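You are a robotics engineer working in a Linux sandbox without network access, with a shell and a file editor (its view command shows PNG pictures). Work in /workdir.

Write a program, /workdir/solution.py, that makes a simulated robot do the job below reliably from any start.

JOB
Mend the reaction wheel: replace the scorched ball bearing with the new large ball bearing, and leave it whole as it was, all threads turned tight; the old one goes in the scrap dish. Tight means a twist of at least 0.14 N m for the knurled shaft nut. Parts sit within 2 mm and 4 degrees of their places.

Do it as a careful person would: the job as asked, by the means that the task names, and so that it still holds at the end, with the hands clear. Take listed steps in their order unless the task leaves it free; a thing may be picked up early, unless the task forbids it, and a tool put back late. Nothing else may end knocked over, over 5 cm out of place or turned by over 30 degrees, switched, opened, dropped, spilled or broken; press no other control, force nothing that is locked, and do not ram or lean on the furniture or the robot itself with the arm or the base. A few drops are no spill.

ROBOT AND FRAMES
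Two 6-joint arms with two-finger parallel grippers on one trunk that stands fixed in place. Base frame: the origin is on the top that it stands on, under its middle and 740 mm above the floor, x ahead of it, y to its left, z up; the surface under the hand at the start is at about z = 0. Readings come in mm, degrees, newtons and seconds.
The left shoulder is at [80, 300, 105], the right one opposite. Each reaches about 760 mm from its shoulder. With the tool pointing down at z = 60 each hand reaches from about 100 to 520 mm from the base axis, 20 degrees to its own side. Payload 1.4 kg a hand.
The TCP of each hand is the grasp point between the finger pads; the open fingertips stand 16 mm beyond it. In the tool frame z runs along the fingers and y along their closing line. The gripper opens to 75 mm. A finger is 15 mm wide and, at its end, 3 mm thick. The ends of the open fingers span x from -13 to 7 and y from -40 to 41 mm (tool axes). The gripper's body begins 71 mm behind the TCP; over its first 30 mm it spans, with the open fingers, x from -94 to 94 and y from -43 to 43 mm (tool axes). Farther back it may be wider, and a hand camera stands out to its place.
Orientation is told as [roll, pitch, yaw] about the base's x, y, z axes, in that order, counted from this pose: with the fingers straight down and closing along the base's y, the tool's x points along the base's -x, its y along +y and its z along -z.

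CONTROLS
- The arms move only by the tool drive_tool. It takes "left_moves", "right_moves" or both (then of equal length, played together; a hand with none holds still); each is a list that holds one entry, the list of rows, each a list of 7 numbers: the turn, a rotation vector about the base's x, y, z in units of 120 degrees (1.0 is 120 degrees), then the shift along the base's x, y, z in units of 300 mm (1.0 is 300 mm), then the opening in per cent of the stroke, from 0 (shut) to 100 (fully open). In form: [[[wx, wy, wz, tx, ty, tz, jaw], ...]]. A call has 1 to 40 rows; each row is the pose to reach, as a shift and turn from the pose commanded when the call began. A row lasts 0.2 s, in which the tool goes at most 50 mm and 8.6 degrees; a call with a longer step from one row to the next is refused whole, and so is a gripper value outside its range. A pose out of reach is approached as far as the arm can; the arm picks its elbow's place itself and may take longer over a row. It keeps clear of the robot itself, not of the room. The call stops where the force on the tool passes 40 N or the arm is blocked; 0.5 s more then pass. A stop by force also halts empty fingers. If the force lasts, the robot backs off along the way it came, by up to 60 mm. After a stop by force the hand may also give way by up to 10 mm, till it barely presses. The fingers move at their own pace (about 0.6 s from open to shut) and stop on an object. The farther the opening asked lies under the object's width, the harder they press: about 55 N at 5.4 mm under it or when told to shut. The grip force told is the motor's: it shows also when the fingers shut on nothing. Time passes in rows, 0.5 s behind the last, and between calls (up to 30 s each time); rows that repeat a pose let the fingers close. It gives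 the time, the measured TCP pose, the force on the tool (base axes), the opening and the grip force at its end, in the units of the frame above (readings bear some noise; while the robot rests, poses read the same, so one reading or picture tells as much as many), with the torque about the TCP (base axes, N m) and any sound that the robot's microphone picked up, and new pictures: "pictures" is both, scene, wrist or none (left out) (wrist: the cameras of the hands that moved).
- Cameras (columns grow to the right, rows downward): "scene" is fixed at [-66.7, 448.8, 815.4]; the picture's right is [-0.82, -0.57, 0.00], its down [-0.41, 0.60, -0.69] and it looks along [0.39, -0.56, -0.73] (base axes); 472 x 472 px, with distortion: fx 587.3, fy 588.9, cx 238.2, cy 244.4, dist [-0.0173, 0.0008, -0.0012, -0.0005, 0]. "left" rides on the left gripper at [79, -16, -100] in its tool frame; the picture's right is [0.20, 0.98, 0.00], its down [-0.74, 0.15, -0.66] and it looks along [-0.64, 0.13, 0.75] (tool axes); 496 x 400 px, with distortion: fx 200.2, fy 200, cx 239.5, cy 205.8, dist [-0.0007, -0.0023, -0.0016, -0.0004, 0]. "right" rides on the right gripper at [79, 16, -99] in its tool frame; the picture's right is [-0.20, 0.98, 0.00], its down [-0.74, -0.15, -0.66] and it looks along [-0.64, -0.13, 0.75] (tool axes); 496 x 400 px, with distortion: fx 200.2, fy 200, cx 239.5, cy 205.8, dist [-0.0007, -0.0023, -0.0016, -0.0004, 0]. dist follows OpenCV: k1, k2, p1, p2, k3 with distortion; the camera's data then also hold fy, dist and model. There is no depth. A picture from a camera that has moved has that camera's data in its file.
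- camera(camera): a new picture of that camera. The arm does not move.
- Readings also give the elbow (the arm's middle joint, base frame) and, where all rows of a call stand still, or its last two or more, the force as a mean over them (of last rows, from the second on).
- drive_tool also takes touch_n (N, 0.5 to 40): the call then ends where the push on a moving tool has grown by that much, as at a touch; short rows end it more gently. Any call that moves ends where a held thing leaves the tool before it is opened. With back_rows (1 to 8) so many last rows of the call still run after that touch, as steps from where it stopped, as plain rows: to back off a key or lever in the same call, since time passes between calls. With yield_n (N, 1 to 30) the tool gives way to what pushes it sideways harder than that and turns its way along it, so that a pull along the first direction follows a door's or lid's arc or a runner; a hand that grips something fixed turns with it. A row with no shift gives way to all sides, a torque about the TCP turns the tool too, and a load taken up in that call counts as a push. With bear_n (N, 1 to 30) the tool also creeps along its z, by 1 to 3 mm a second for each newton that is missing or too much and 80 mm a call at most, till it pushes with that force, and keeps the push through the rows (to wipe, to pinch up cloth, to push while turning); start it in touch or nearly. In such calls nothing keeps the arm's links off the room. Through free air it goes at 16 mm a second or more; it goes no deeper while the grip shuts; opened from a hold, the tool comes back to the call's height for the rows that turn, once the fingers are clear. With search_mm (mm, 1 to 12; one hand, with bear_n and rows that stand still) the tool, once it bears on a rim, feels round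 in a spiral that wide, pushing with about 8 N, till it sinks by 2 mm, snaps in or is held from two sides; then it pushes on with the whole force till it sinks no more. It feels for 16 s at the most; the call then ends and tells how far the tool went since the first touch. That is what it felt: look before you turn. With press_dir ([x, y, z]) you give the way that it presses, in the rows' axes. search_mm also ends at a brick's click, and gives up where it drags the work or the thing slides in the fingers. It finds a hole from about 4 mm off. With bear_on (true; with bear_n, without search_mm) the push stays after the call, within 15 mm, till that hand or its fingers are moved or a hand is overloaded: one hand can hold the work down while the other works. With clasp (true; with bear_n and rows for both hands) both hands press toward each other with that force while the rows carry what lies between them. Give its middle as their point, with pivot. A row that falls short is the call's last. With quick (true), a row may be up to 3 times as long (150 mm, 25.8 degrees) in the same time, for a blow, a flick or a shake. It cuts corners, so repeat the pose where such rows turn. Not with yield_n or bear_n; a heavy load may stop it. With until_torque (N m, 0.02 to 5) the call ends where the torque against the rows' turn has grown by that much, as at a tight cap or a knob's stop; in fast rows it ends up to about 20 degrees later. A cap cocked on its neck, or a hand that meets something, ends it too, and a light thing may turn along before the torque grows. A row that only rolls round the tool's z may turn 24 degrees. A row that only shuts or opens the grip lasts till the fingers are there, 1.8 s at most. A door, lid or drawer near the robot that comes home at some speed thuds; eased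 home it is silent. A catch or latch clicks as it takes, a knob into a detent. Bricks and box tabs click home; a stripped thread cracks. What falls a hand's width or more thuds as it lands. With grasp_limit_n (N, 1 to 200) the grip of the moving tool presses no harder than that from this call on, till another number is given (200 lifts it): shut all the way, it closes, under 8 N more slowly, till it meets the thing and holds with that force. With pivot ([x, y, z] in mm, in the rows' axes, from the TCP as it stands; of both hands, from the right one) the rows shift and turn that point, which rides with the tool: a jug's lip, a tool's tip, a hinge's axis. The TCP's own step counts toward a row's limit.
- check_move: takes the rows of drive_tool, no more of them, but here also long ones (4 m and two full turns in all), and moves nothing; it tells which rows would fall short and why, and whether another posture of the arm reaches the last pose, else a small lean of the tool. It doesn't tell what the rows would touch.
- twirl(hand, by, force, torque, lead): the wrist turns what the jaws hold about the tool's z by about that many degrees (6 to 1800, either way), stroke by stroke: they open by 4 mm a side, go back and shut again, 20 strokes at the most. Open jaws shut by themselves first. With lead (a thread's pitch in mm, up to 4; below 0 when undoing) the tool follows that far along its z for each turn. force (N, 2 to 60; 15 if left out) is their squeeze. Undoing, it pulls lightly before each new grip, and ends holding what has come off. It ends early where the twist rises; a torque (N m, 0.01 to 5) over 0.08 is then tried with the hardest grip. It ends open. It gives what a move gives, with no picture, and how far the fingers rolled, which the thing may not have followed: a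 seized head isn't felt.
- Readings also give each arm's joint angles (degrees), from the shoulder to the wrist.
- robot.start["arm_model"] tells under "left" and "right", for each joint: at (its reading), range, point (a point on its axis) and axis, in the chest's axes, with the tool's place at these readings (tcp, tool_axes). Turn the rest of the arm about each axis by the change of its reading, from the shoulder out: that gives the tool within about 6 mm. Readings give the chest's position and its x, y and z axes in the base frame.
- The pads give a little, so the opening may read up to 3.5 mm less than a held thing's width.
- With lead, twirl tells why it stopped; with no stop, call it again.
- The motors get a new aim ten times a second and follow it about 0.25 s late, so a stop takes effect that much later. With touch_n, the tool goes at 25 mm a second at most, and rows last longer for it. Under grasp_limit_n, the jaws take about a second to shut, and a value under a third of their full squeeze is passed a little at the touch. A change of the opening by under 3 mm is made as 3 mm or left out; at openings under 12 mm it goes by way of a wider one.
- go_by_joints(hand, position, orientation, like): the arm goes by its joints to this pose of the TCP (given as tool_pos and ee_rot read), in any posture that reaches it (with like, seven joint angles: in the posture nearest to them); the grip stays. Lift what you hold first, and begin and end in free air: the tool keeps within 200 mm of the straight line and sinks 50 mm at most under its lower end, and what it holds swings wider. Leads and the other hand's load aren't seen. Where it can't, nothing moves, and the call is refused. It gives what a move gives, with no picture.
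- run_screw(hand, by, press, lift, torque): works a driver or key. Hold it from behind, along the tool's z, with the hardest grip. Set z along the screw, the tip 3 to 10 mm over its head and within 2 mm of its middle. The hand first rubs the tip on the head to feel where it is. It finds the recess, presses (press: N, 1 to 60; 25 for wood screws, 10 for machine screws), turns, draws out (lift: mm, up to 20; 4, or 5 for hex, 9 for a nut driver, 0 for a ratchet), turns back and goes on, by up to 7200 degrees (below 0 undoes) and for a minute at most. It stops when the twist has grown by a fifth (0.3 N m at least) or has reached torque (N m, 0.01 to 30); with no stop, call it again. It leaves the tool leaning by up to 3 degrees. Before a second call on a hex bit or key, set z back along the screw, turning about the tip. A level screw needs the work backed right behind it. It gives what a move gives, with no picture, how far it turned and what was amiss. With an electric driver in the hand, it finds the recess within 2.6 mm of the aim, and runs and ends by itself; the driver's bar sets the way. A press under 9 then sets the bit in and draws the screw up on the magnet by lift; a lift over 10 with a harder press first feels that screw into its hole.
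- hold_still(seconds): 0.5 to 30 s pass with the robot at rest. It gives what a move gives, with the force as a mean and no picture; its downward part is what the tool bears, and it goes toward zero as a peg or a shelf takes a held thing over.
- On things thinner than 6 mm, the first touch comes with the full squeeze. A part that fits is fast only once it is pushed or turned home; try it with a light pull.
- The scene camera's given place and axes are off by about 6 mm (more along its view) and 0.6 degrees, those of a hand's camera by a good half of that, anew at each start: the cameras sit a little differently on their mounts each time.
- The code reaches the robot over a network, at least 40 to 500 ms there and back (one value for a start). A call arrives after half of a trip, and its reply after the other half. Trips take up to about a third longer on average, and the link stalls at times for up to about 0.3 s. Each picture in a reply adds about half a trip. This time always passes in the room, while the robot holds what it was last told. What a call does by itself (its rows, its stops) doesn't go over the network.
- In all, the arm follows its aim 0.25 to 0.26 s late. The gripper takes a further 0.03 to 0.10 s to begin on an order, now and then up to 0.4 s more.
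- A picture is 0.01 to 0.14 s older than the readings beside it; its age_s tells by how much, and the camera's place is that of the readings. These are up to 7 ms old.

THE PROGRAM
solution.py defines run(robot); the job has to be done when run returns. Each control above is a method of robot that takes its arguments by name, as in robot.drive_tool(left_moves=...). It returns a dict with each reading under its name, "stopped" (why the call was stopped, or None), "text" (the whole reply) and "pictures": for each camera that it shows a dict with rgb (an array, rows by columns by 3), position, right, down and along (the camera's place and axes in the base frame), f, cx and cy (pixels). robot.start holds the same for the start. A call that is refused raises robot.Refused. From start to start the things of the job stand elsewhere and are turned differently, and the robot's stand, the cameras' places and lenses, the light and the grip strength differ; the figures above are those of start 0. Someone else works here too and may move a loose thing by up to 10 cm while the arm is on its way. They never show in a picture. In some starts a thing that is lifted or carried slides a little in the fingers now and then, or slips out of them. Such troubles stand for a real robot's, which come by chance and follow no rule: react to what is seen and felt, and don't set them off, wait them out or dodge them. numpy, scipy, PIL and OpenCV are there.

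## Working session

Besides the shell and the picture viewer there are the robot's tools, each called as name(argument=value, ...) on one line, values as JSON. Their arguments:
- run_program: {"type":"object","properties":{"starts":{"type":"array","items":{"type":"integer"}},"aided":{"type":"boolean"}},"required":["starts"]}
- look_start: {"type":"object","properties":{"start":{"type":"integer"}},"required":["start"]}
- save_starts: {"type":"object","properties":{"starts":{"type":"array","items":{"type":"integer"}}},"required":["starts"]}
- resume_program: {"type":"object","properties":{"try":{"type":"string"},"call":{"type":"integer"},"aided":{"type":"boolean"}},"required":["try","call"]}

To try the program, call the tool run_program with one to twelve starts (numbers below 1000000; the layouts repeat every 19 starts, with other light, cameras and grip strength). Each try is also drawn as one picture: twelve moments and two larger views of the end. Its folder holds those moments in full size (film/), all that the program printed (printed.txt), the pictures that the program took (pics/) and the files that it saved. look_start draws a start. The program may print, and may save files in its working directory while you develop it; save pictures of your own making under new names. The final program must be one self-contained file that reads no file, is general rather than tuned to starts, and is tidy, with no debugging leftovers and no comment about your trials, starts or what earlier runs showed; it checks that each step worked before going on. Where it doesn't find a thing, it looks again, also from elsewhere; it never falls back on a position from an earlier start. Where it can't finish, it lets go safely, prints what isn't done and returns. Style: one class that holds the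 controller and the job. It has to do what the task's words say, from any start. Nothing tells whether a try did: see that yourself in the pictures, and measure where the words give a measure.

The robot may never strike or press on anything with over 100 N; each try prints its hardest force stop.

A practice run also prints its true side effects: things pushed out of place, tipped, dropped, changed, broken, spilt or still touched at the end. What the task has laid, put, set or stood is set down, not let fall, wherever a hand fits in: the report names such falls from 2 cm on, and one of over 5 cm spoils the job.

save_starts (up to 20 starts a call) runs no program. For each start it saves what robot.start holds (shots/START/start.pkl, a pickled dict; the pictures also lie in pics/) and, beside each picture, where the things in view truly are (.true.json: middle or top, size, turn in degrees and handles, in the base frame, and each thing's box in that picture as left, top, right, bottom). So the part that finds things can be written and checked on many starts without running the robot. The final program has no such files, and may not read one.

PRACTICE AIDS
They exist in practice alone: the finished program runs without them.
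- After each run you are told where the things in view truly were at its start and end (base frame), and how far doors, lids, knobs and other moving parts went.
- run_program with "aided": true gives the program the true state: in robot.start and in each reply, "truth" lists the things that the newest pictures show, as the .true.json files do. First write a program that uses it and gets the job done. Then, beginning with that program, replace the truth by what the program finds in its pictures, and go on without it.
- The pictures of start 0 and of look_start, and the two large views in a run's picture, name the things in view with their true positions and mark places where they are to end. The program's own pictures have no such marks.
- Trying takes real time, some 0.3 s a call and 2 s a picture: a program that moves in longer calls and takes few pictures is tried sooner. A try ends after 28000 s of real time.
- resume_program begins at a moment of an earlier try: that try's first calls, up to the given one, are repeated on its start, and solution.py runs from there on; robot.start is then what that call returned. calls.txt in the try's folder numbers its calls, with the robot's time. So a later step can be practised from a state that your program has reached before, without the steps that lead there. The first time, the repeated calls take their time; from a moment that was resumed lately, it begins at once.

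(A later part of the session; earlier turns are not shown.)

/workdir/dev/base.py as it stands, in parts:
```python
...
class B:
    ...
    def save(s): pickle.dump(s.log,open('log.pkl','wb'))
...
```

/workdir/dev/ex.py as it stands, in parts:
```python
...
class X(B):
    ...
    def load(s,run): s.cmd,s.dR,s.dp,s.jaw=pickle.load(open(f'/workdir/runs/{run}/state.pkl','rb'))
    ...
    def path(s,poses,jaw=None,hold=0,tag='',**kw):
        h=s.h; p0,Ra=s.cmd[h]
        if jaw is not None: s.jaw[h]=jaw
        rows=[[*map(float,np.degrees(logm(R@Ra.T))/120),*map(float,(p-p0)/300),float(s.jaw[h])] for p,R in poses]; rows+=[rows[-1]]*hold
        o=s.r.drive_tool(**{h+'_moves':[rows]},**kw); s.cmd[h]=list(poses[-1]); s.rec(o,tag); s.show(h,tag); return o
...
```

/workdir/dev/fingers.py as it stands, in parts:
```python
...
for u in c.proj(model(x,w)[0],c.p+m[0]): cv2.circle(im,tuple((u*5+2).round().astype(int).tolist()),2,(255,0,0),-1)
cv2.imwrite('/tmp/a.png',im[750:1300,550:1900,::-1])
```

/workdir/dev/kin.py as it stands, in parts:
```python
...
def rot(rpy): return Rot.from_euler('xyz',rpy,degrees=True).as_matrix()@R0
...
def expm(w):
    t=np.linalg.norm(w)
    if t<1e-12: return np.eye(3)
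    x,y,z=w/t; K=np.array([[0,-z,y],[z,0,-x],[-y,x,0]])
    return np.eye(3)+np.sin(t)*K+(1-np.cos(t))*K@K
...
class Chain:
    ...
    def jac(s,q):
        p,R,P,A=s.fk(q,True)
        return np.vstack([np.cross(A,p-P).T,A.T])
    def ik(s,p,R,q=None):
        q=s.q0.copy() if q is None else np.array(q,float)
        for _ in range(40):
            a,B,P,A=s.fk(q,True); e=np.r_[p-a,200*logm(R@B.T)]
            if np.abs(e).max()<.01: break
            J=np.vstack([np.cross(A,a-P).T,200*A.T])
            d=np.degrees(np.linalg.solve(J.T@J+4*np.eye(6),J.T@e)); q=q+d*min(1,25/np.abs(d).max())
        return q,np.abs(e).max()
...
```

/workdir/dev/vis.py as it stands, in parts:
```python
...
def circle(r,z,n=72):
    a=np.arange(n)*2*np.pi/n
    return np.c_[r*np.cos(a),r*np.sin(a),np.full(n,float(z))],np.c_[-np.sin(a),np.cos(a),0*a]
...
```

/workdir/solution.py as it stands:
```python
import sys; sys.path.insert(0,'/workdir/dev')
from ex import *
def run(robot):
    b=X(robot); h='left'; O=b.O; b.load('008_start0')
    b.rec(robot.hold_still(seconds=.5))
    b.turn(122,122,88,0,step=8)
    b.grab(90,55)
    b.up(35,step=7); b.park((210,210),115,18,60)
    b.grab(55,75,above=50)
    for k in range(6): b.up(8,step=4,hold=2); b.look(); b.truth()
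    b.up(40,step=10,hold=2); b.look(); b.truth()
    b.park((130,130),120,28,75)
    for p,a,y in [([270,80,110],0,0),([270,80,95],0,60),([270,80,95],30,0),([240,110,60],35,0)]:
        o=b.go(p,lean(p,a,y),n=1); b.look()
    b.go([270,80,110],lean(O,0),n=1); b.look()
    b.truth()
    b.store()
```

View /tmp/m.png

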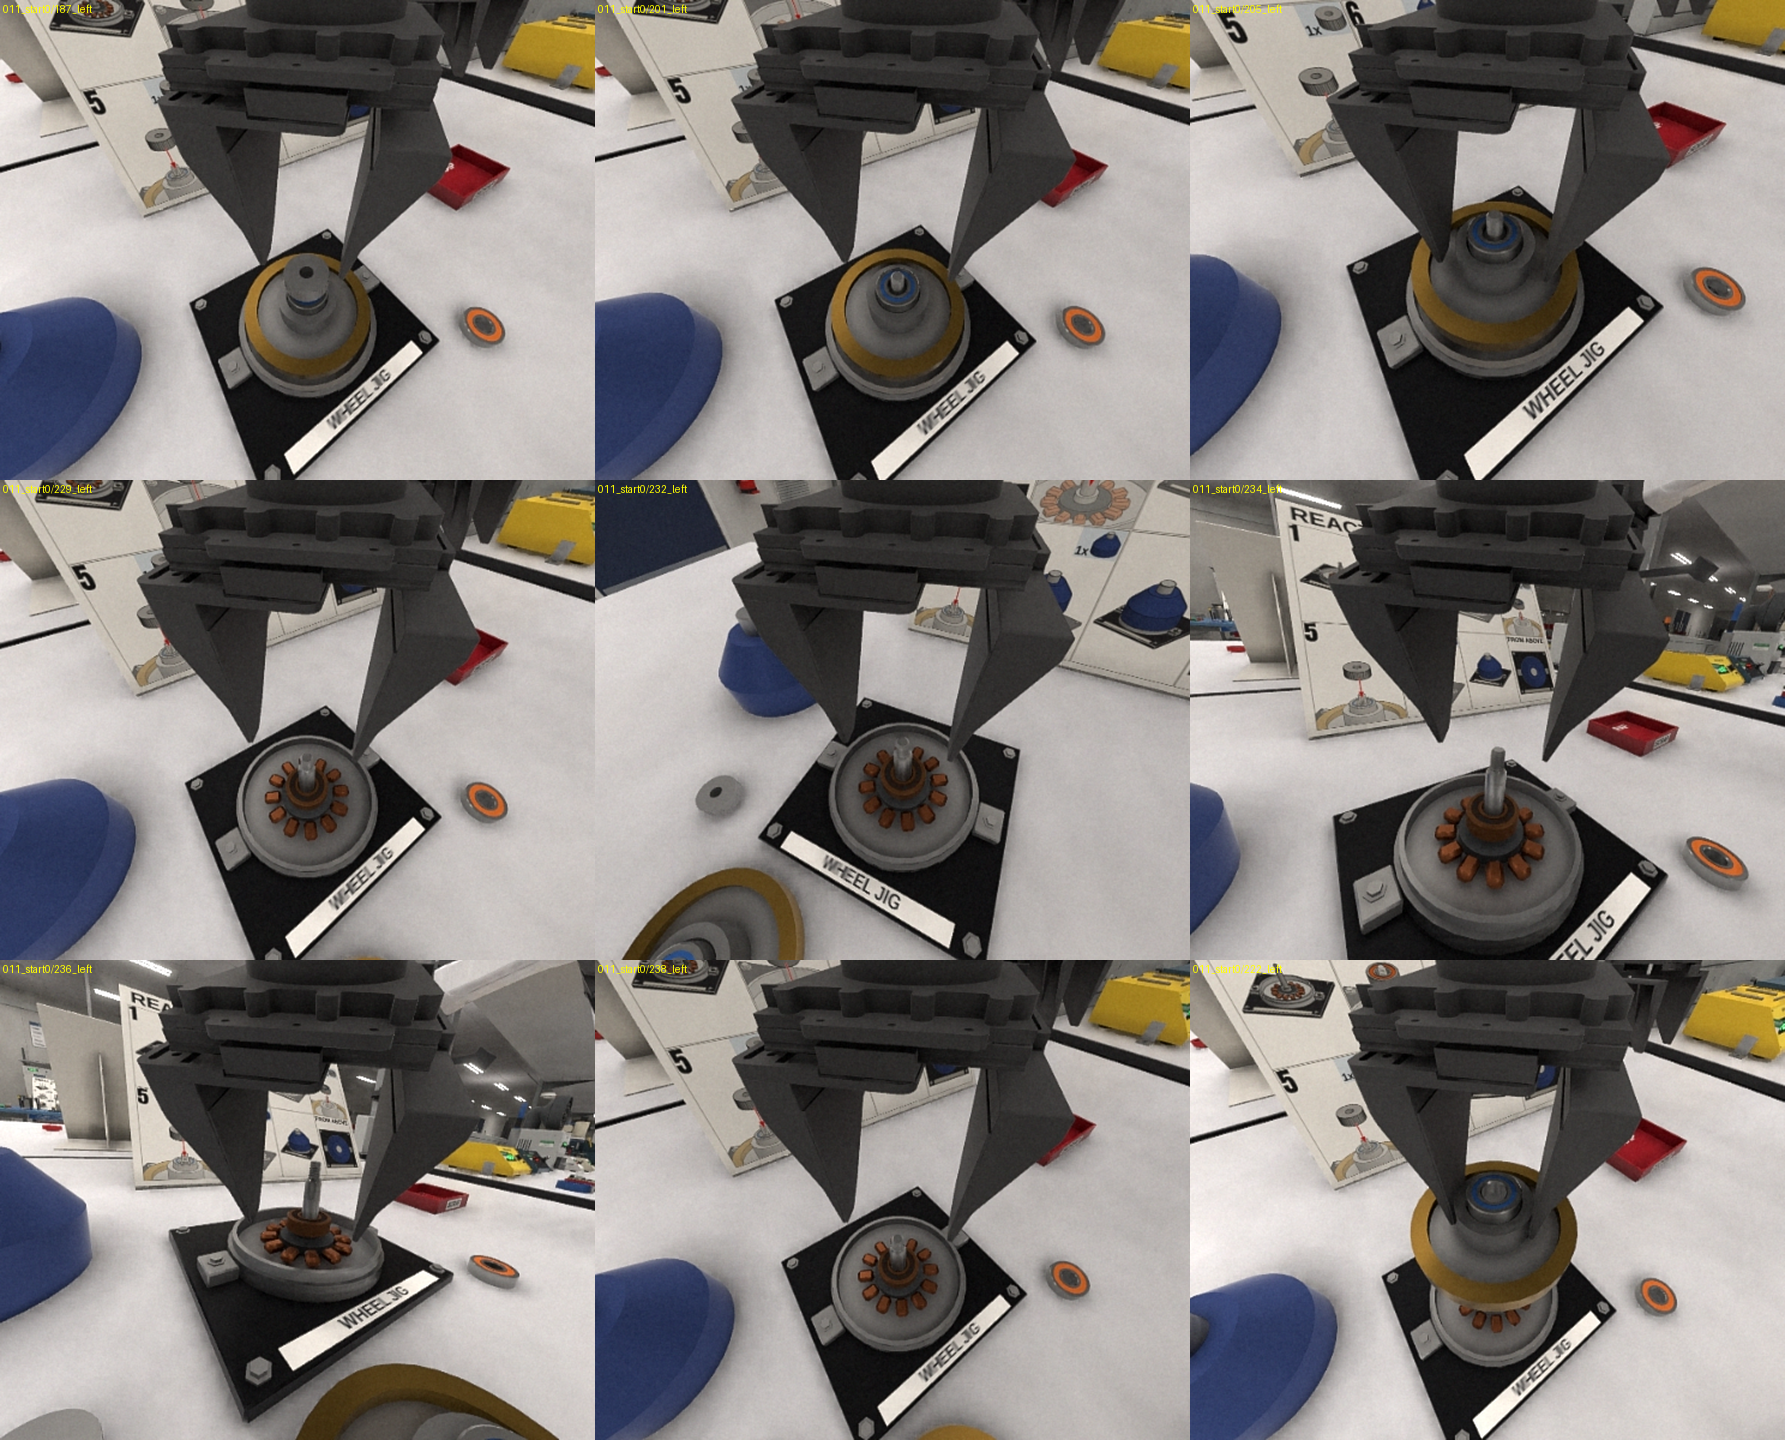

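```bash
cd /workdir; head -c 1500 runs/011_start0/calls.txt; echo; grep -n "" runs/011_start0/printed.txt | sed -n 22,60p | cut -c1-230; python3 - <<'E'
import pickle
st=pickle.load(open('/workdir/shots/0/start.pkl','rb'))
print(st['arm_model']['left']); print(st.keys())
E
```

```text
1 1.4 s drive_tool
2 3.9 s drive_tool
3 6.1 s drive_tool
4 8.5 s drive_tool
5 10.9 s drive_tool
6 13.9 s drive_tool
7 16.1 s drive_tool
8 19.1 s drive_tool
9 21.3 s drive_tool
10 24.6 s drive_tool
11 27.6 s drive_tool
12 29.4 s drive_tool
13 32.4 s drive_tool
14 34.2 s drive_tool
15 34.9 s camera
16 36.2 s drive_tool
17 37.5 s drive_tool
18 38.7 s drive_tool
19 39.1 s camera
20 40.7 s drive_tool
21 41.8 s drive_tool
22 43.1 s drive_tool
23 43.6 s camera
24 45.1 s drive_tool
25 46.3 s drive_tool
26 47.5 s drive_tool
27 48.0 s camera
28 50.3 s drive_tool
29 50.7 s camera
30 52.5 s hold_still
31 54.0 s drive_tool
32 56.5 s drive_tool
33 57.8 s drive_tool
34 61.5 s drive_tool
35 61.9 s camera
36 64.2 s drive_tool
37 65.5 s drive_tool
38 66.8 s drive_tool
39 70.4 s drive_tool
40 71.8 s drive_tool
41 75.3 s drive_tool
42 75.8 s camera
43 77.8 s drive_tool
44 79.0 s drive_tool
45 80.5 s drive_tool
46 84.1 s drive_tool
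47 85.5 s drive_tool
48 89.0 s drive_tool
49 89.5 s camera
50 91.6 s drive_tool
51 92.8 s drive_tool
52 94.2 s drive_tool
53 97.7 s drive_tool
54 99.2 s drive_tool
55 102.7 s drive_tool
56 103.3 s camera
57 105.3 s drive_tool
58 106.4 s drive_tool
59 107.8 s drive_tool
60 111.4 s drive_tool
61 112.7 s drive_tool
62 116.4 s drive_tool
63 116.8 s camera
64 118.9 s drive_tool
65 120.0 s drive_tool
66 121.7 s drive_tool
67 125.5 s drive_tool
68 126.9 s drive_tool
69 130.4 s drive_tool
70 130.9 s camera
71 132.9 s drive_tool
72 134.1 s drive_tool
73 135.8 s drive_tool
74 13
22:      small ball bearing [270.0, 80.0, 59.0] [28.0, 28.0, 10.0] yaw -90.0 tilt 0 [54.0, 64.0]
23:      knurled shaft nut [206.0, 209.0, 7.0] [28.0, 28.0, 14.0] yaw -145.0 tilt 0 [0.0, 14.0]
24:      wheel cover [338.0, 262.0, 43.0] [113.0, 113.0, 86.0] yaw -52.0 tilt 0 [0.0, 86.0]
25:16  l cmd [267.1  67.3 106.5] got [265.6, 70.3, 105.4] [-1.7, -2.5, -46.5] F [-1.3, 1.7, -1.7] T [-0.07, -0.01, 0.03] w 56.7 0.0  
26:     err [ 0.3  -0.26 -2.76] [-0.08  0.14  0.45 -0.56 -0.11  0.05]
27:   look n 178 res 0.08 true tcp [  0.48  -0.91 102.56] rpy [ -0.17  -0.03 -46.02] dp [ 4.88  8.79 -2.84] [2.84 0.61 0.51]
28:18  l cmd [264.6  73.9  52.1] got [263.9, 73.1, 55.5] [-1.2, -2.0, -47.4] F [0.9, -1.0, 2.0] T [0.05, -0.01, 0.02] w 56.7 0.0  
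29:     err [-1.22  1.89 -2.34] [ 0.15  0.11  0.47 -0.08  0.3  -0.44]
30:19  l cmd [266.7  69.6  63.6] got [263.6, 73.6, 56.9] [-1.7, -1.8, -47.1] F [1.0, 0.3, -1.0] T [0.01, -0.01, 0.0] w 56.7 0.0  
31:     err [-1.52  2.39 -0.94] [-0.14  0.1   0.19  0.41 -0.2  -0.43]
32:   look n 154 res 0.08 true tcp [-1.53  2.34 53.71] rpy [ -0.14   0.7  -46.92] dp [ 4.87  8.74 -3.19] [2.89 0.57 0.19]
33:21  l cmd [266.7  69.6  63.6] got [263.5, 72.8, 56.9] [-1.8, -1.9, -47.1] F [-0.25, 0.58, -0.19] T [-0.07, 0.08, -0.02] w 41.3 55.1  
34:   look n 156 res 0.09 true tcp [-1.66  1.67 53.65] rpy [ -0.25   0.57 -46.88] dp [ 4.84  8.87 -3.25] [2.86 0.56 0.24]
35:23  l cmd [266.7  69.6  71.6] got [263.4, 73.6, 57.4] [-1.8, -1.7, -47.1] F [-2.18, 2.32, -6.57] T [-0.07, -0.01, -0.04] w 41.3 54.9  
36:   look n 154 res 0.09 true tcp [-1.68  1.58 53.92] rpy [ -0.27   0.59 -46.92] dp [ 4.92  7.98 -3.48] [2.72 0.44 0.19]
37:      large ball bearing [182.0, -40.0, 5.0] [32.0, 32.0, 10.0] yaw 69.0 tilt 0 [0.0, 10.0]
38:      flywheel [270.0, 80.0, 41.0] [94.0, 94.0, 29.0] yaw -90.0 tilt 0 [27.0, 56.0]
39:      small ball bearing [270.0, 80.0, 59.0] [28.0, 28.0, 10.0] yaw -90.0 tilt 0 [54.0, 64.0]
40:      knurled shaft nut [206.0, 209.0, 7.0] [28.0, 28.0, 14.0] yaw -145.0 tilt 0 [0.0, 14.0]
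41:      wheel cover [338.0, 262.0, 43.0] [113.0, 113.0, 86.0] yaw -52.0 tilt 0 [0.0, 86.0]
42:25  l cmd [266.7  69.6  79.6] got [263.4, 73.7, 57.8] [-1.8, -1.1, -47.1] F [-2.73, 3.35, -9.9] T [-0.06, 0.01, -0.02] w 41.3 54.5  
43:   look n 159 res 0.09 true tcp [-1.64  1.66 53.87] rpy [ -0.27   1.21 -46.92] dp [ 4.96  7.96 -3.93] [2.73 0.46 0.17]
44:      large ball bearing [182.0, -40.0, 5.0] [32.0, 32.0, 10.0] yaw 69.0 tilt 0 [0.0, 10.0]
45:      flywheel [270.0, 80.0, 42.0] [94.0, 94.0, 29.0] yaw -90.0 tilt 0 [27.0, 56.0]
46:      small ball bearing [270.0, 80.0, 59.0] [28.0, 28.0, 10.0] yaw -90.0 tilt 0 [54.0, 64.0]
47:      knurled shaft nut [206.0, 209.0, 7.0] [28.0, 28.0, 14.0] yaw -145.0 tilt 0 [0.0, 14.0]
48:      wheel cover [338.0, 262.0, 43.0] [113.0, 113.0, 86.0] yaw -52.0 tilt 0 [0.0, 86.0]
49:27  l cmd [266.7  69.6  87.6] got [263.0, 73.6, 58.4] [-1.8, -0.5, -47.1] F [-3.34, 3.32, -13.56] T [-0.09, -0.01, 0.01] w 41.3 53.6  
50:   look n 154 res 0.08 true tcp [-1.91  1.73 54.16] rpy [ -0.27   1.89 -46.88] dp [ 5.09  8.13 -4.24] [2.79 0.51 0.2 ]
51:      large ball bearing [182.0, -40.0, 5.0] [32.0, 32.0, 10.0] yaw 69.0 tilt 0 [0.0, 10.0]
52:      flywheel [270.0, 80.0, 42.0] [94.0, 94.0, 29.0] yaw -90.0 tilt 1 [26.0, 57.0]
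53:      small ball bearing [270.0, 80.0, 59.0] [28.0, 28.0, 10.0] yaw -90.0 tilt 1 [54.0, 65.0]
54:      knurled shaft nut [206.0, 209.0, 7.0] [28.0, 28.0, 14.0] yaw -145.0 tilt 0 [0.0, 14.0]
55:      wheel cover [338.0, 262.0, 43.0] [113.0, 113.0, 86.0] yaw -52.0 tilt 0 [0.0, 86.0]
56:29  l cmd [266.7  69.6  95.6] got [264.9, 72.0, 74.8] [-1.8, -0.7, -47.1] F [-0.53, 0.3, -7.01] T [-0.04, -0.03, 0.01] w 41.3 55.2  
57:   look n 149 res 0.09 true tcp [-0.18  0.21 70.69] rpy [ -0.26   1.46 -46.88] dp [ 4.92  8.21 -4.11] [2.63 0.35 0.21]
58:      large ball bearing [182.0, -40.0, 5.0] [32.0, 32.0, 10.0] yaw 69.0 tilt 0 [0.0, 10.0]
59:      flywheel [272.0, 78.0, 59.0] [94.0, 94.0, 29.0] yaw -90.0 tilt 1 [44.0, 74.0]
60:      small ball bearing [272.0, 78.0, 76.0] [28.0, 28.0, 10.0] yaw -90.0 tilt 1 [71.0, 81.0]
{'at': [0.62, 25.35, 0.01, 76.48, 78.91, 89.53, 0.69], 'range': [[-148.0, 173.0], [-88.0, 118.0], [0.0, 0.0], [2.0, 175.0], [-88.0, 88.0], [2.0, 178.0], [-118.0, 118.0]], 'point': [[60.0, 300.0, -40.9], [80.0, 299.8, 0.0], [80.0, 299.8, 0.0], [193.0, 298.5, 238.6], [445.1, 295.8, 247.1], [483.7, 295.4, 172.6], [443.7, 295.6, 137.8]], 'axis': [[0.0, 0.0, -1.0], [0.0108, 0.9999, 0.0], [0.0, 0.0, 0.0], [0.0108, 0.9999, 0.0], [0.0108, 0.9999, 0.0], [0.9999, -0.0108, -0.0129], [0.013, 0.008, 0.9999]], 'slides': [False, False, False, False, False, False, False], 'tcp': [398.0, 294.5, 7.4], 'tool_axes': [[-0.9999, -0.0012, 0.013], [-0.0013, 1.0, -0.008], [-0.013, -0.008, -0.9999]]}
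dict_keys(['stopped', 'text', 'clock', 'left_tool_pos', 'left_ee_rot', 'left_contact_force', 'left_ft_torque', 'left_width', 'left_grip_force', 'left_joint angles', 'left_elbow', 'right_tool_pos', 'right_ee_rot', 'right_contact_force', 'right_ft_torque', 'right_width', 'right_grip_force', 'right_joint angles', 'right_elbow', 'chest position', 'chest axes', 'pictures', 'arm_model'])
```

```bash
cd /workdir; cat > dev/stiff.py <<'E'
import sys,re,pickle; sys.path.insert(0,'dev')
from kin import *
np.set_printoptions(precision=3,suppress=True,linewidth=200)
st=pickle.load(open('shots/0/start.pkl','rb')); C=Chain(st,'left')
print(C.pt,C.ax,C.tcp,C.rng,sep='\n')
print(open('runs/003_start0/solution.py').read())
print(open('runs/003_start0/printed.txt').read()[:3000])
E
python3 dev/stiff.py
```

```text
[[ 59.9 300.   64. ]
 [ 79.9 299.8 104.9]
 [192.9 298.5 343.5]
 [445.  295.8 352. ]
 [483.6 295.4 277.5]
 [443.6 295.6 242.7]]
[[ 0.     0.    -1.   ]
 [ 0.011  1.     0.   ]
 [ 0.011  1.     0.   ]
 [ 0.011  1.     0.   ]
 [ 1.    -0.011 -0.013]
 [ 0.013  0.008  1.   ]]
[397.9 294.5 112.3]
[[-148.  173.]
 [ -88.  118.]
 [   2.  175.]
 [ -88.   88.]
 [   2.  178.]
 [-118.  118.]]
import sys; sys.path.insert(0,'/workdir/dev')
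from base import *
def run(robot):
    b=B(robot); h='left'
    b.move(h,[360,250,150])
    p=[270,80,150]
    b.move(h,p,lean(p,0),pictures='wrist',hold=1)
    for ax in range(3):
        for sg,n in((1,6),(-1,12),(1,6)):
            for k in range(n):
                d=np.zeros(3); d[ax]=sg*1.; b.rel(h,d); print('    q',b.q(h))
    for p,a,y in [([270,80,150],0,45),([270,80,150],0,90),([270,80,150],0,-45),([270,80,190],15,0),([300,50,190],15,0),([330,80,150],0,45),([330,20,150],10,0),([290,140,150],0,-30),([270,80,130],0,0),([310,120,230],25,30),([370,80,140],5,45)]:
        b.move(h,p,lean(p,a,y),pictures='wrist',hold=1)
    b.save()

1  l cmd [360. 250. 150.] got [363.1, 250.9, 148.2] [-0.6, 0.7, 0.0] F [2.4, 0.6, -0.2] T [0.0, -0.04, -0.05] w 75.1 0.0  
2  l cmd [270.  80. 150.] got [269.5, 80.5, 150.3] [-0.4, -0.2, -45.4] F [-1.7, 1.5, -1.6] T [-0.03, 0.03, -0.01] w 75.1 0.1  
3  l cmd [271.  80. 150.] got [269.7, 80.4, 150.3] [-0.4, -0.2, -45.5] F [-1.4, 1.8, -0.8] T [-0.02, 0.02, 0.03] w 75.1 0.1  
    q [46.  16.9 79.3 83.6 89.6  0.5]
4  l cmd [272.  80. 150.] got [270.0, 80.7, 150.2] [-0.4, -0.2, -45.6] F [-1.8, 0.5, -2.1] T [-0.04, 0.05, 0.04] w 75.1 0.1  
    q [45.9 16.9 79.3 83.6 89.6  0.4]
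5  l cmd [273.  80. 150.] got [271.3, 80.9, 150.0] [-0.4, -0.1, -45.5] F [-2.5, 1.9, -2.2] T [-0.05, 0.0, 0.03] w 75.1 0.0  
    q [45.7 17.2 79.  83.7 89.6  0.2]
6  l cmd [274.  80. 150.] got [271.0, 80.4, 150.2] [-0.4, -0.2, -45.6] F [-2.8, 1.3, -1.5] T [0.0, -0.03, 0.06] w 75.1 0.0  
    q [45.9 17.2 79.  83.7 89.6  0.2]
7  l cmd [275.  80. 150.] got [272.2, 79.9, 151.0] [-0.4, -0.2, -45.7] F [-2.4, 2.3, -1.7] T [-0.03, 0.02, 0.0] w 75.1 0.0  
    q [45.8 17.4 78.5 83.9 89.6  0. ]
8  l cmd [276.  80. 150.] got [272.7, 80.1, 150.8] [-0.4, -0.2, -45.8] F [-1.9, 1.1, -1.0] T [-0.02, 0.01, 0.03] w 75.1 0.1  
    q [45.7 17.5 78.5 83.8 89.6 -0.1]
9  l cmd [275.  80. 150.] got [272.5, 79.4, 151.5] [-0.4, -0.3, -45.9] F [-1.2, 1.3, -0.8] T [0.0, -0.01, 0.01] w 75.1 0.1  
    q [45.8 17.5 78.3 84.  89.6 -0.1]
10  l cmd [274.  80. 150.] got [272.9, 79.7, 151.4] [-0.4, -0.3, -45.9] F [-1.9, 1.8, -0.6] T [-0.03, 0.04, -0.01] w 75.1 0.2  
    q [45.8 17.5 78.2 84.  89.6 -0.1]
11  l cmd [273.  80. 150.] got [272.6, 79.3, 151.4] [-0.4, -0.3, -46.0] F [-1.1, 0.1, 0.9] T [-0.03, 0.04, 0.01] w 75.1 0.0  
    q [45.9 17.5 78.3 83.9 89.6 -0.1]
12  l cmd [272.  80. 150.] got [272.7, 79.5, 151.4] [-0.4, -0.3, -45.9] F [-0.3, 0.0, -0.1] T [-0.05, -0.01, 0.0] w 75.1 0.0  
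    q [45.8 17.5 78.2 84.  89.6 -0.1]
13  l cmd [271.  80. 150.] got [272.0, 78.6, 151.6] [-0.4, -0.3, -46.1] F [0.8, -0.8, 1.0] T [-0.02, 0.02, 0.0] w 75.1 0.1  
    q [46.  17.5 78.2 83.9 89.6 -0.1]
14  l cmd [270.  80. 150.] got [271.2, 79.0, 150.1] [-0.4, 0.0, -46.1] F [2.3, 0.1, 0.9] T [0.0, 0.03, 0.02] w 75.1 0.1  
    q [46.1 17.5 78.6 83.9 89.6  0. ]
15  l cmd [269.  80. 150.] got [270.1, 80.0, 149.2] [-0.4, 0.2, -46.1] F [2.2, -1.8, 1.5] T [0.01, -0.01, -0.05] w 75.1 0.1  
    q [46.1 17.5 78.9 83.9 89.6  0. ]
16  l cmd [268.  80. 150.] got [268.8, 79.8, 148.4] [-0.4, 0.5, -46.2] F [2.3, -1.5, 1.4] T [0.04, -0.01, -0.02] w 75.1 0.0  
    q [46.3 17.5 79.1 83.9 89.6  0. ]
17  l cmd [267.  80. 150.] got [267.8, 80.1, 147.9] [-0.4, 0.7, -46.4] F [2.1, -1.8, 0.8] T [0.01, 0.02, -0.01] w 75.1 0.0  
    q [46.4 17.4 79.4 83.9 89.6  0. ]
18  l cmd [266.  80. 150.] got [267.6, 80.2, 147.7] [-0.4, 0.8, -46.3] F [2.0, -1.4, 1.2] T [0.02, 0.02, 0.0] w 75.1 0.1  
    q [46.4 17.4 79.4 83.9 89.6  0.1]
19  l cmd [265.  80. 150.] got [266.2, 79.9, 147.6] [-0.4, 0.8, -46.4] F [2.9, -1.5, 0.4] T [0.03, 0.07, -0.07] w 75.1 0.1  
    q [46.6
```

```bash
cd /workdir; cat > dev/stiff.py <<'E'
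import sys,re,pickle; sys.path.insert(0,'dev')
from kin import *
np.set_printoptions(precision=2,suppress=True,linewidth=200)
st=pickle.load(open('shots/0/start.pkl','rb')); C=Chain(st,'left')
L=pickle.load(open('runs/003_start0/log.pkl','rb'))
def lean(p,a,yaw=0,h='left'):
    az=np.arctan2(p[1]-(300 if h=='left' else -300),p[0]-60)
    return expm(np.radians(a)*np.array([np.sin(az),-np.cos(az),0]))@rot([0,0,np.degrees(az)+yaw])
p=np.array([270,80,150.]); R=lean(p,0); cm=[p.copy()]
for ax in range(3):
    for sg,n in((1,6),(-1,12),(1,6)):
        for k in range(n): p=p+sg*np.eye(3)[ax]; cm.append(p)
D=[];T=[];Q=[];CC=[]
for c,(t,o) in zip(cm,L[2:]):
    q=np.array(o['left_joint angles'])[C.idx]; qc=C.ik(c,R,q)[0]; q2=C.ik(np.array(o['left_tool_pos']),rot(o['left_ee_rot']),q)[0]
    J=C.jac(q); w=np.r_[np.array(o['left_contact_force'])/1000,o['left_ft_torque']]
    D.append(qc-q2); T.append(J.T@w); Q.append(q2); CC.append(qc)
D=np.array(D);T=np.array(T);Q=np.array(Q);CC=np.array(CC)
import matplotlib; matplotlib.use('Agg'); import matplotlib.pyplot as plt
f,a=plt.subplots(2,6,figsize=(22,8))
for i in range(6):
    a[0,i].plot(CC[:,i],'.-'); a[0,i].plot(Q[:,i],'.-'); a[1,i].plot(D[:,i],T[:,i],'.')
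    print(i,np.polyfit(D[:,i],T[:,i],1))
plt.tight_layout(); plt.savefig('/tmp/a.png',dpi=75)
E
python3 dev/stiff.py
```

```text
Traceback (most recent call last):
  File "/workdir/dev/stiff.py", line 19, in <module>
    import matplotlib; matplotlib.use('Agg'); import matplotlib.pyplot as plt
    ^^^^^^^^^^^^^^^^^
ModuleNotFoundError: No module named 'matplotlib'
```

View /tmp/a.png

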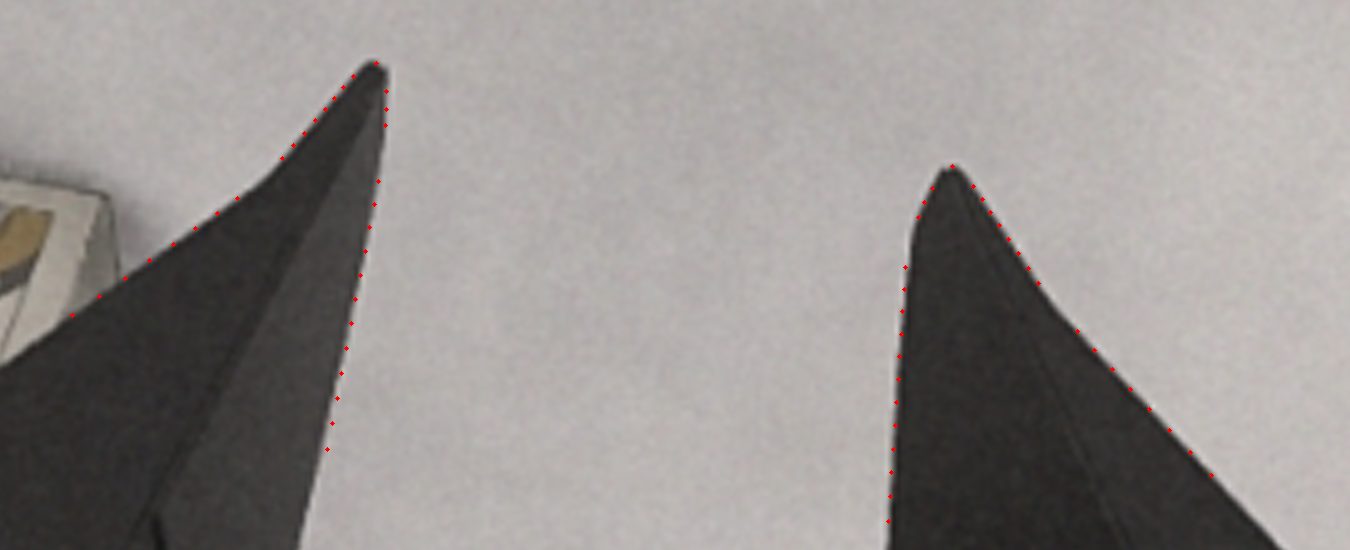

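```bash
cd /workdir; cat > dev/plot.py <<'E'
import numpy as np, cv2
COL=[(200,60,0),(0,0,220),(0,150,0),(160,0,160),(0,140,200),(80,80,80)]
def panels(ps,cols,out='/tmp/a.png',w=300,h=220):
    """ps: list of (title,[(x,y,lines)])"""
    W=np.full((h*((len(ps)+cols-1)//cols),w*cols,3),255,np.uint8)
    for k,(t,ss) in enumerate(ps):
        im=W[h*(k//cols):h*(k//cols+1),w*(k%cols):w*(k%cols+1)]
        X=np.concatenate([s[0] for s in ss]);Y=np.concatenate([s[1] for s in ss]); x0,x1,y0,y1=X.min(),X.max()+1e-9,Y.min(),Y.max()+1e-9
        for j,(x,y,l) in enumerate(ss):
            P=np.c_[10+(np.array(x)-x0)/(x1-x0)*(w-20),h-10-(np.array(y)-y0)/(y1-y0)*(h-35)].round().astype(np.int32)
            if l: cv2.polylines(im,[P],False,COL[j%6],1,cv2.LINE_AA)
            for p in P: cv2.circle(im,tuple(p.tolist()),2,COL[j%6],-1)
        cv2.putText(im,f'{t} x{x0:.2f}..{x1:.2f} y{y0:.2f}..{y1:.2f}',(3,13),0,.38,(0,0,0),1,cv2.LINE_AA); cv2.rectangle(im,(0,0),(w-1,h-1),(180,180,180))
    cv2.imwrite(out,W)
E
sed -i '/^import matplotlib/,$d' dev/stiff.py; sed -i 's/^print(C.pt.*//' dev/stiff.py; cat >> dev/stiff.py <<'E'
from plot import *
n=np.arange(len(D))
panels([(f'J{i+1}',[(n,CC[:,i],1),(n,Q[:,i],1)]) for i in range(6)]+[(f'J{i+1}',[(D[:,i],T[:,i],0)]) for i in range(6)],6)
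for i in range(6): print(i,np.polyfit(D[:,i],T[:,i],1))
E
python3 dev/stiff.py
```

```text
0 [-0.3   0.05]
1 [0.25 0.09]
2 [-0.88 -0.08]
3 [0.86 0.03]
4 [ 0.14 -0.09]
5 [-0.07 -0.  ]
```

View /tmp/a.png

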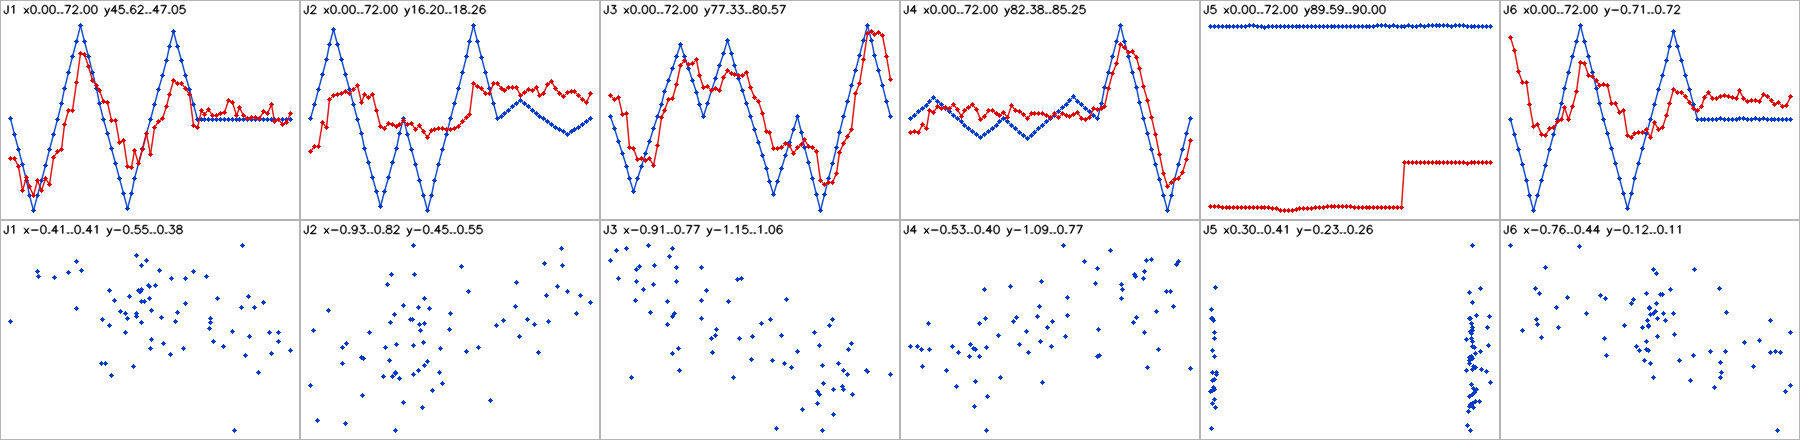

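```bash
cd /workdir; cat > /tmp/k.py <<'E'
import sys,re,pickle; sys.path.insert(0,'dev')
from kin import *
np.set_printoptions(precision=2,suppress=True,linewidth=200)
st=pickle.load(open('shots/0/start.pkl','rb')); C=Chain(st,'left')
for run in('011','010','004'):
  rows=[]
  for l in open(f'runs/{run}_start0/printed.txt'):
    m=re.match(r'(\d+) .*cmd \[(.*?)\] got \[(.*?)\] \[(.*?)\] F \[(.*?)\] T \[(.*?)\] w (\S+) (\S+)',l)
    if m:
        v=[np.array(x.replace(',',' ').split(),float) for x in m.groups()[1:6]]; rows.append((int(m[1]),*v,float(m[8])))
  ref=None
  for n,c,p,e,F,T,g in rows:
    if g<20: ref=None; continue
    q=C.ik(p,rot(e),[46,17,80,80,90,0])[0]; tau=C.jac(q).T@np.r_[F/1000,T]
    if ref is None: ref=(rot(e),)
    if np.linalg.norm(F)>4 or 1: print(run,n,'c-q',C.ik(c,ref[0],q)[0]-q,'tau',-tau,'F',F,T)
print(st['pictures']['left']['position'],st['pictures']['left']['along'],st['pictures']['left'].keys())
E
python3 /tmp/k.py
```

```text
011 8 c-q [ 0.23  0.72 -2.76  2.03  0.01  0.23] tau [ 0.02 -0.09  0.2   0.27 -0.06  0.07] F [ 0.88 -0.59 -0.39] [ 0.01 -0.02 -0.06]
011 10 c-q [ 0.26  0.98 -3.5   2.81  0.01  0.26] tau [ 0.2  -0.23 -0.26  0.01 -0.14  0.05] F [ 0.2  0.8 -1.1] [-0.05 -0.07 -0.01]
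011 11 c-q [  2.97  -0.49  -0.45   0.82  -0.12 -13.23] tau [-0.01  0.18  0.79  0.43  0.05 -0.08] F [ 1.5 -1.5  1.4] [0.04 0.   0.06]
011 12 c-q [  2.73  -0.81   0.84  -0.58  -0.3  -12.67] tau [-0.31  0.11 -0.01 -0.22  0.3  -0.09] F [-1.5 -1.2  1.2] [0.02 0.02 0.01]
011 13 c-q [  2.7   -0.43   1.56  -1.67  -0.3  -12.7 ] tau [-0.18  1.14  1.4  -0.31  0.11 -0.04] F [-0.56 -0.79  7.53] [ 0.09 -0.04 -0.01]
011 21 c-q [-0.03  0.64 -2.4   1.76 -0.   -0.03] tau [ 0.04 -0.09 -0.22 -0.14  0.07  0.03] F [-0.25  0.58 -0.19] [-0.07  0.08 -0.02]
011 23 c-q [ 0.05  0.29 -3.7   3.21  0.    0.05] tau [-0.06 -1.96 -2.27 -0.47  0.01  0.05] F [-2.18  2.32 -6.57] [-0.07 -0.01 -0.04]
011 25 c-q [ 0.06 -0.51 -4.49  4.2   0.    0.06] tau [ 0.04 -2.98 -3.29 -0.61 -0.05  0.05] F [-2.73  3.35 -9.9 ] [-0.06  0.01 -0.02]
011 27 c-q [ 0.   -1.23 -5.35  5.17  0.    0.  ] tau [-0.07 -4.   -4.09 -0.49  0.02  0.  ] F [ -3.34   3.32 -13.56] [-0.09 -0.01  0.01]
011 29 c-q [ 0.05 -1.04 -3.59  3.43  0.    0.05] tau [-0.05 -1.98 -1.57  0.2  -0.   -0.01] F [-0.53  0.3  -7.01] [-0.04 -0.03  0.01]
011 31 c-q [ 0.01 -0.29 -3.55  3.34  0.    0.01] tau [-0.03 -1.62 -1.27  0.15 -0.01  0.01] F [-0.26  0.17 -5.65] [-0.01  0.   -0.01]
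011 33 c-q [ 0.08 -0.34 -3.29  3.13  0.    0.08] tau [-0.05 -1.58 -1.34  0.07 -0.03 -0.01] F [-0.59  0.37 -5.54] [ 0.01 -0.04  0.01]
011 35 c-q [ 0.17  0.27 -3.73  3.35  0.01  0.17] tau [-0.   -1.38 -1.43 -0.2  -0.03 -0.  ] F [-1.14  1.21 -5.03] [-0.01 -0.02  0.01]
011 37 c-q [-5.06 -1.19 -0.09  0.84 -0.38 16.33] tau [ 0.19 -0.43  0.16  0.7  -0.16  0.08] F [ 2.  -2.1 -2.2] [ 0.01  0.04 -0.03]
011 38 c-q [-4.65 -1.39  0.95 -0.09 -0.27 16.74] tau [-0.09 -0.31 -0.16  0.28  0.09 -0.06] F [-0.3 -1.  -2.2] [ 0.   -0.01  0.03]
011 39 c-q [-4.69 -0.3   2.53 -2.48 -0.17 16.9 ] tau [ 0.35  1.5   1.83 -0.31  0.21  0.04] F [1.78 0.45 9.1 ] [-0.13  0.47  0.01]
010 8 c-q [ 0.39  0.54 -2.38  1.83  0.01  0.39] tau [ 0.13 -0.16 -0.04  0.09 -0.06 -0.  ] F [ 0.47  0.02 -0.58] [0.   0.   0.02]
010 10 c-q [ 0.3   0.37 -2.8   2.22  0.02  0.4 ] tau [ 0.1  -0.54 -0.51 -0.02 -0.07 -0.01] F [-0.09  0.47 -1.92] [ 0.01 -0.02  0.02]
010 11 c-q [ 0.25  0.53 -2.97  2.13  0.01  0.35] tau [ 0.13 -0.83 -1.11 -0.33 -0.09  0.01] F [-1.   1.7 -3.1] [-0.01 -0.02  0.01]
010 13 c-q [  3.47  -0.29   0.05   0.33  -0.03 -12.33] tau [-0.18  0.07  0.67  0.51  0.19 -0.12] F [ 1.1 -2.4  0.6] [ 0.04 -0.03  0.06]
010 14 c-q [  3.56  -0.64   0.77  -0.54   0.17 -12.24] tau [ 0.13  0.07  0.38  0.24 -0.04 -0.08] F [ 1.1 -0.5  0.1] [0.03 0.03 0.09]
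010 15 c-q [  3.36  -0.15   1.45  -1.7    0.17 -12.34] tau [-0.08  1.39  1.89 -0.15  0.01  0.  ] F [ 0.43 -0.64  8.63] [ 0.08 -0.06 -0.03]
010 23 c-q [ 0.13  0.53 -2.27  1.74  0.    0.13] tau [ 0.12 -0.03 -0.12 -0.08 -0.03 -0.03] F [-0.05  0.46 -0.1 ] [-0.02  0.01  0.04]
010 25 c-q [ 0.23 -0.1  -4.73  4.32  0.01  0.13] tau [ 0.23 -3.12 -3.48 -0.64 -0.13 -0.02] F [ -2.59   3.74 -10.66] [-0.05 -0.01  0.06]
010 26 c-q [ 0.19 -0.34 -2.28  1.92  0.01  0.19] tau [ 0.1  -0.44 -0.32  0.05 -0.05  0.  ] F [ 0.26  0.17 -1.47] [0.01 0.02 0.01]
010 27 c-q [ 0.15 -0.32 -3.23  2.44 -0.09  0.15] tau [ 0.22 -0.32 -0.5  -0.17 -0.12  0.01] F [-0.25  1.24 -1.28] [-0.03 -0.03  0.02]
010 29 c-q [-2.03 -1.64 -1.67  2.07 -0.02 10.37] tau [ 0.28  0.09  0.63  0.39 -0.21  0.07] F [ 2.3 -0.9  0.8] [0.01 0.06 0.  ]
010 30 c-q [-2.4  -3.18  0.32  0.92 -0.01 10.09] tau [-0.13  0.28  0.25 -0.21  0.14 -0.06] F [-0.9 -0.1  2.2] [0.03 0.01 0.02]
010 31 c-q [-2.58 -1.68  2.42 -2.57 -0.01  9.91] tau [-0.01  2.84  3.53 -0.45  0.1  -0.03] F [ 0.29 -0.81 17.13] [-0.07 -0.03  0.01]
010 39 c-q [ 0.04 -0.06 -2.27  2.33  0.    0.04] tau [-0.13  0.3   0.63  0.31  0.02  0.  ] F [ 0.83 -1.45  0.91] [ 0.07 -0.01 -0.02]
010 41 c-q [ 0.06 -0.56 -4.65  4.81  0.11  0.06] tau [-0.08 -1.98 -1.98 -0.2  -0.05  0.02] F [-1.56  1.4  -6.76] [ 0.   -0.05 -0.01]
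010 42 c-q [ 0.15 -0.98 -4.07  4.14  0.11  0.15] tau [-0.18 -1.51 -1.23  0.12  0.07  0.03] F [-0.68  0.08 -5.32] [-0.04  0.01 -0.04]
010 43 c-q [ 0.09 -1.08 -4.47  4.45  0.11  0.09] tau [-0.11 -1.53 -1.31  0.05  0.02  0.03] F [-0.71  0.4  -5.34] [-0.02  0.   -0.03]
010 44 c-q [ 0.13 -0.72 -5.15  4.67  0.11  0.13] tau [ 0.06 -1.58 -1.12  0.28 -0.05  0.02] F [ 0.21  0.07 -5.58] [-0.03  0.    0.  ]
004 4 c-q [-1.26  0.04  0.43 -0.43 -0.11 -1.26] tau [-0.33  0.39  0.52  0.14  0.27 -0.06] F [-0.23 -1.34  1.46] [-0.04  0.08  0.  ]
004 5 c-q [-1.17 -0.35 -2.2   1.99 -0.1  -1.17] tau [-0.6  -2.61 -3.18 -0.65  0.29 -0.04] F [-4.31  1.88 -9.84] [-0.14 -0.08 -0.02]
004 6 c-q [-1.06  0.07 -1.01  0.67 -1.38 -0.96] tau [-0.   -0.67 -0.98 -0.39  0.04 -0.02] F [-1.37  1.35 -2.91] [-0.03  0.02  0.02]
004 7 c-q [-1.02  6.09 -8.01  7.95 -1.82 -1.01] tau [-0.12  0.01  0.54  0.49  0.1  -0.01] F [ 1.26 -1.85  0.94] [ 0.01  0.06 -0.01]
004 8 c-q [  2.11   6.69  -7.08   8.61  -4.8  -35.15] tau [-0.31 -0.11  0.12  0.18  0.22 -0.07] F [ 0.7 -1.3  0. ] [-0.02  0.04  0.01]
004 9 c-q [  2.46   0.39   0.27   1.76  -4.68 -35.  ] tau [-0.11 -0.04  0.1   0.09  0.06 -0.03] F [ 0.45 -0.52  0.  ] [0.02 0.03 0.01]
004 10 c-q [  2.55   0.67   1.47   1.08  -4.78 -35.01] tau [ 0.2   1.81  2.39  0.46  0.17 -0.04] F [2.93 0.17 7.31] [-0.26  0.15  0.04]
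[320.7 278.5 212.6] [ 0.63  0.13 -0.76] dict_keys(['position', 'right', 'down', 'along', 'f', 'cx', 'cy', 'fy', 'dist', 'model', 'age_s', 'rgb'])
```

```bash
cd /workdir; ls runs/004_start0/pics runs/003_start0/pics | grep png | tr '\n' ' '; python3 - <<'E'
from PIL import Image
import glob
def crop(f,box,s): return Image.open(f).convert('RGB').rotate(180).crop(box).resize(((box[2]-box[0])*s,(box[3]-box[1])*s),Image.LANCZOS)
W=Image.new('RGB',(1800,1200))
P='runs/011_start0/pics/'
W.paste(crop(P+'187_left.png',(205,195,305,295),6),(0,0))
W.paste(crop(P+'192_left.png',(205,155,305,255),6),(600,0))
W.paste(crop(P+'199_left.png',(205,195,305,295),6),(1200,0))
W.paste(crop(P+'232_left.png',(60,215,160,315),6),(0,600))
W.paste(crop(P+'234_left.png',(155,210,355,410),3),(600,600))
W.paste(crop(P+'205_left.png',(390,190,490,290),6),(1200,600))
W.save('/tmp/m.png')
E
```

```text
000_left.png 000_right.png 000_scene.png 002_left.png 090_left.png 092_left.png 093_left.png 095_left.png 096_left.png 097_left.png 099_left.png 100_left.png 102_left.png 103_left.png 104_left.png 000_left.png 000_right.png 000_scene.png 003_left.png 005_left.png 006_left.png 007_left.png 007_scene.png 008_left.png 008_scene.png 012_left.png 015_left.png 016_left.png 017_left.png 019_left.png 020_left.png 022_left.png 023_left.png 025_left.png 
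```

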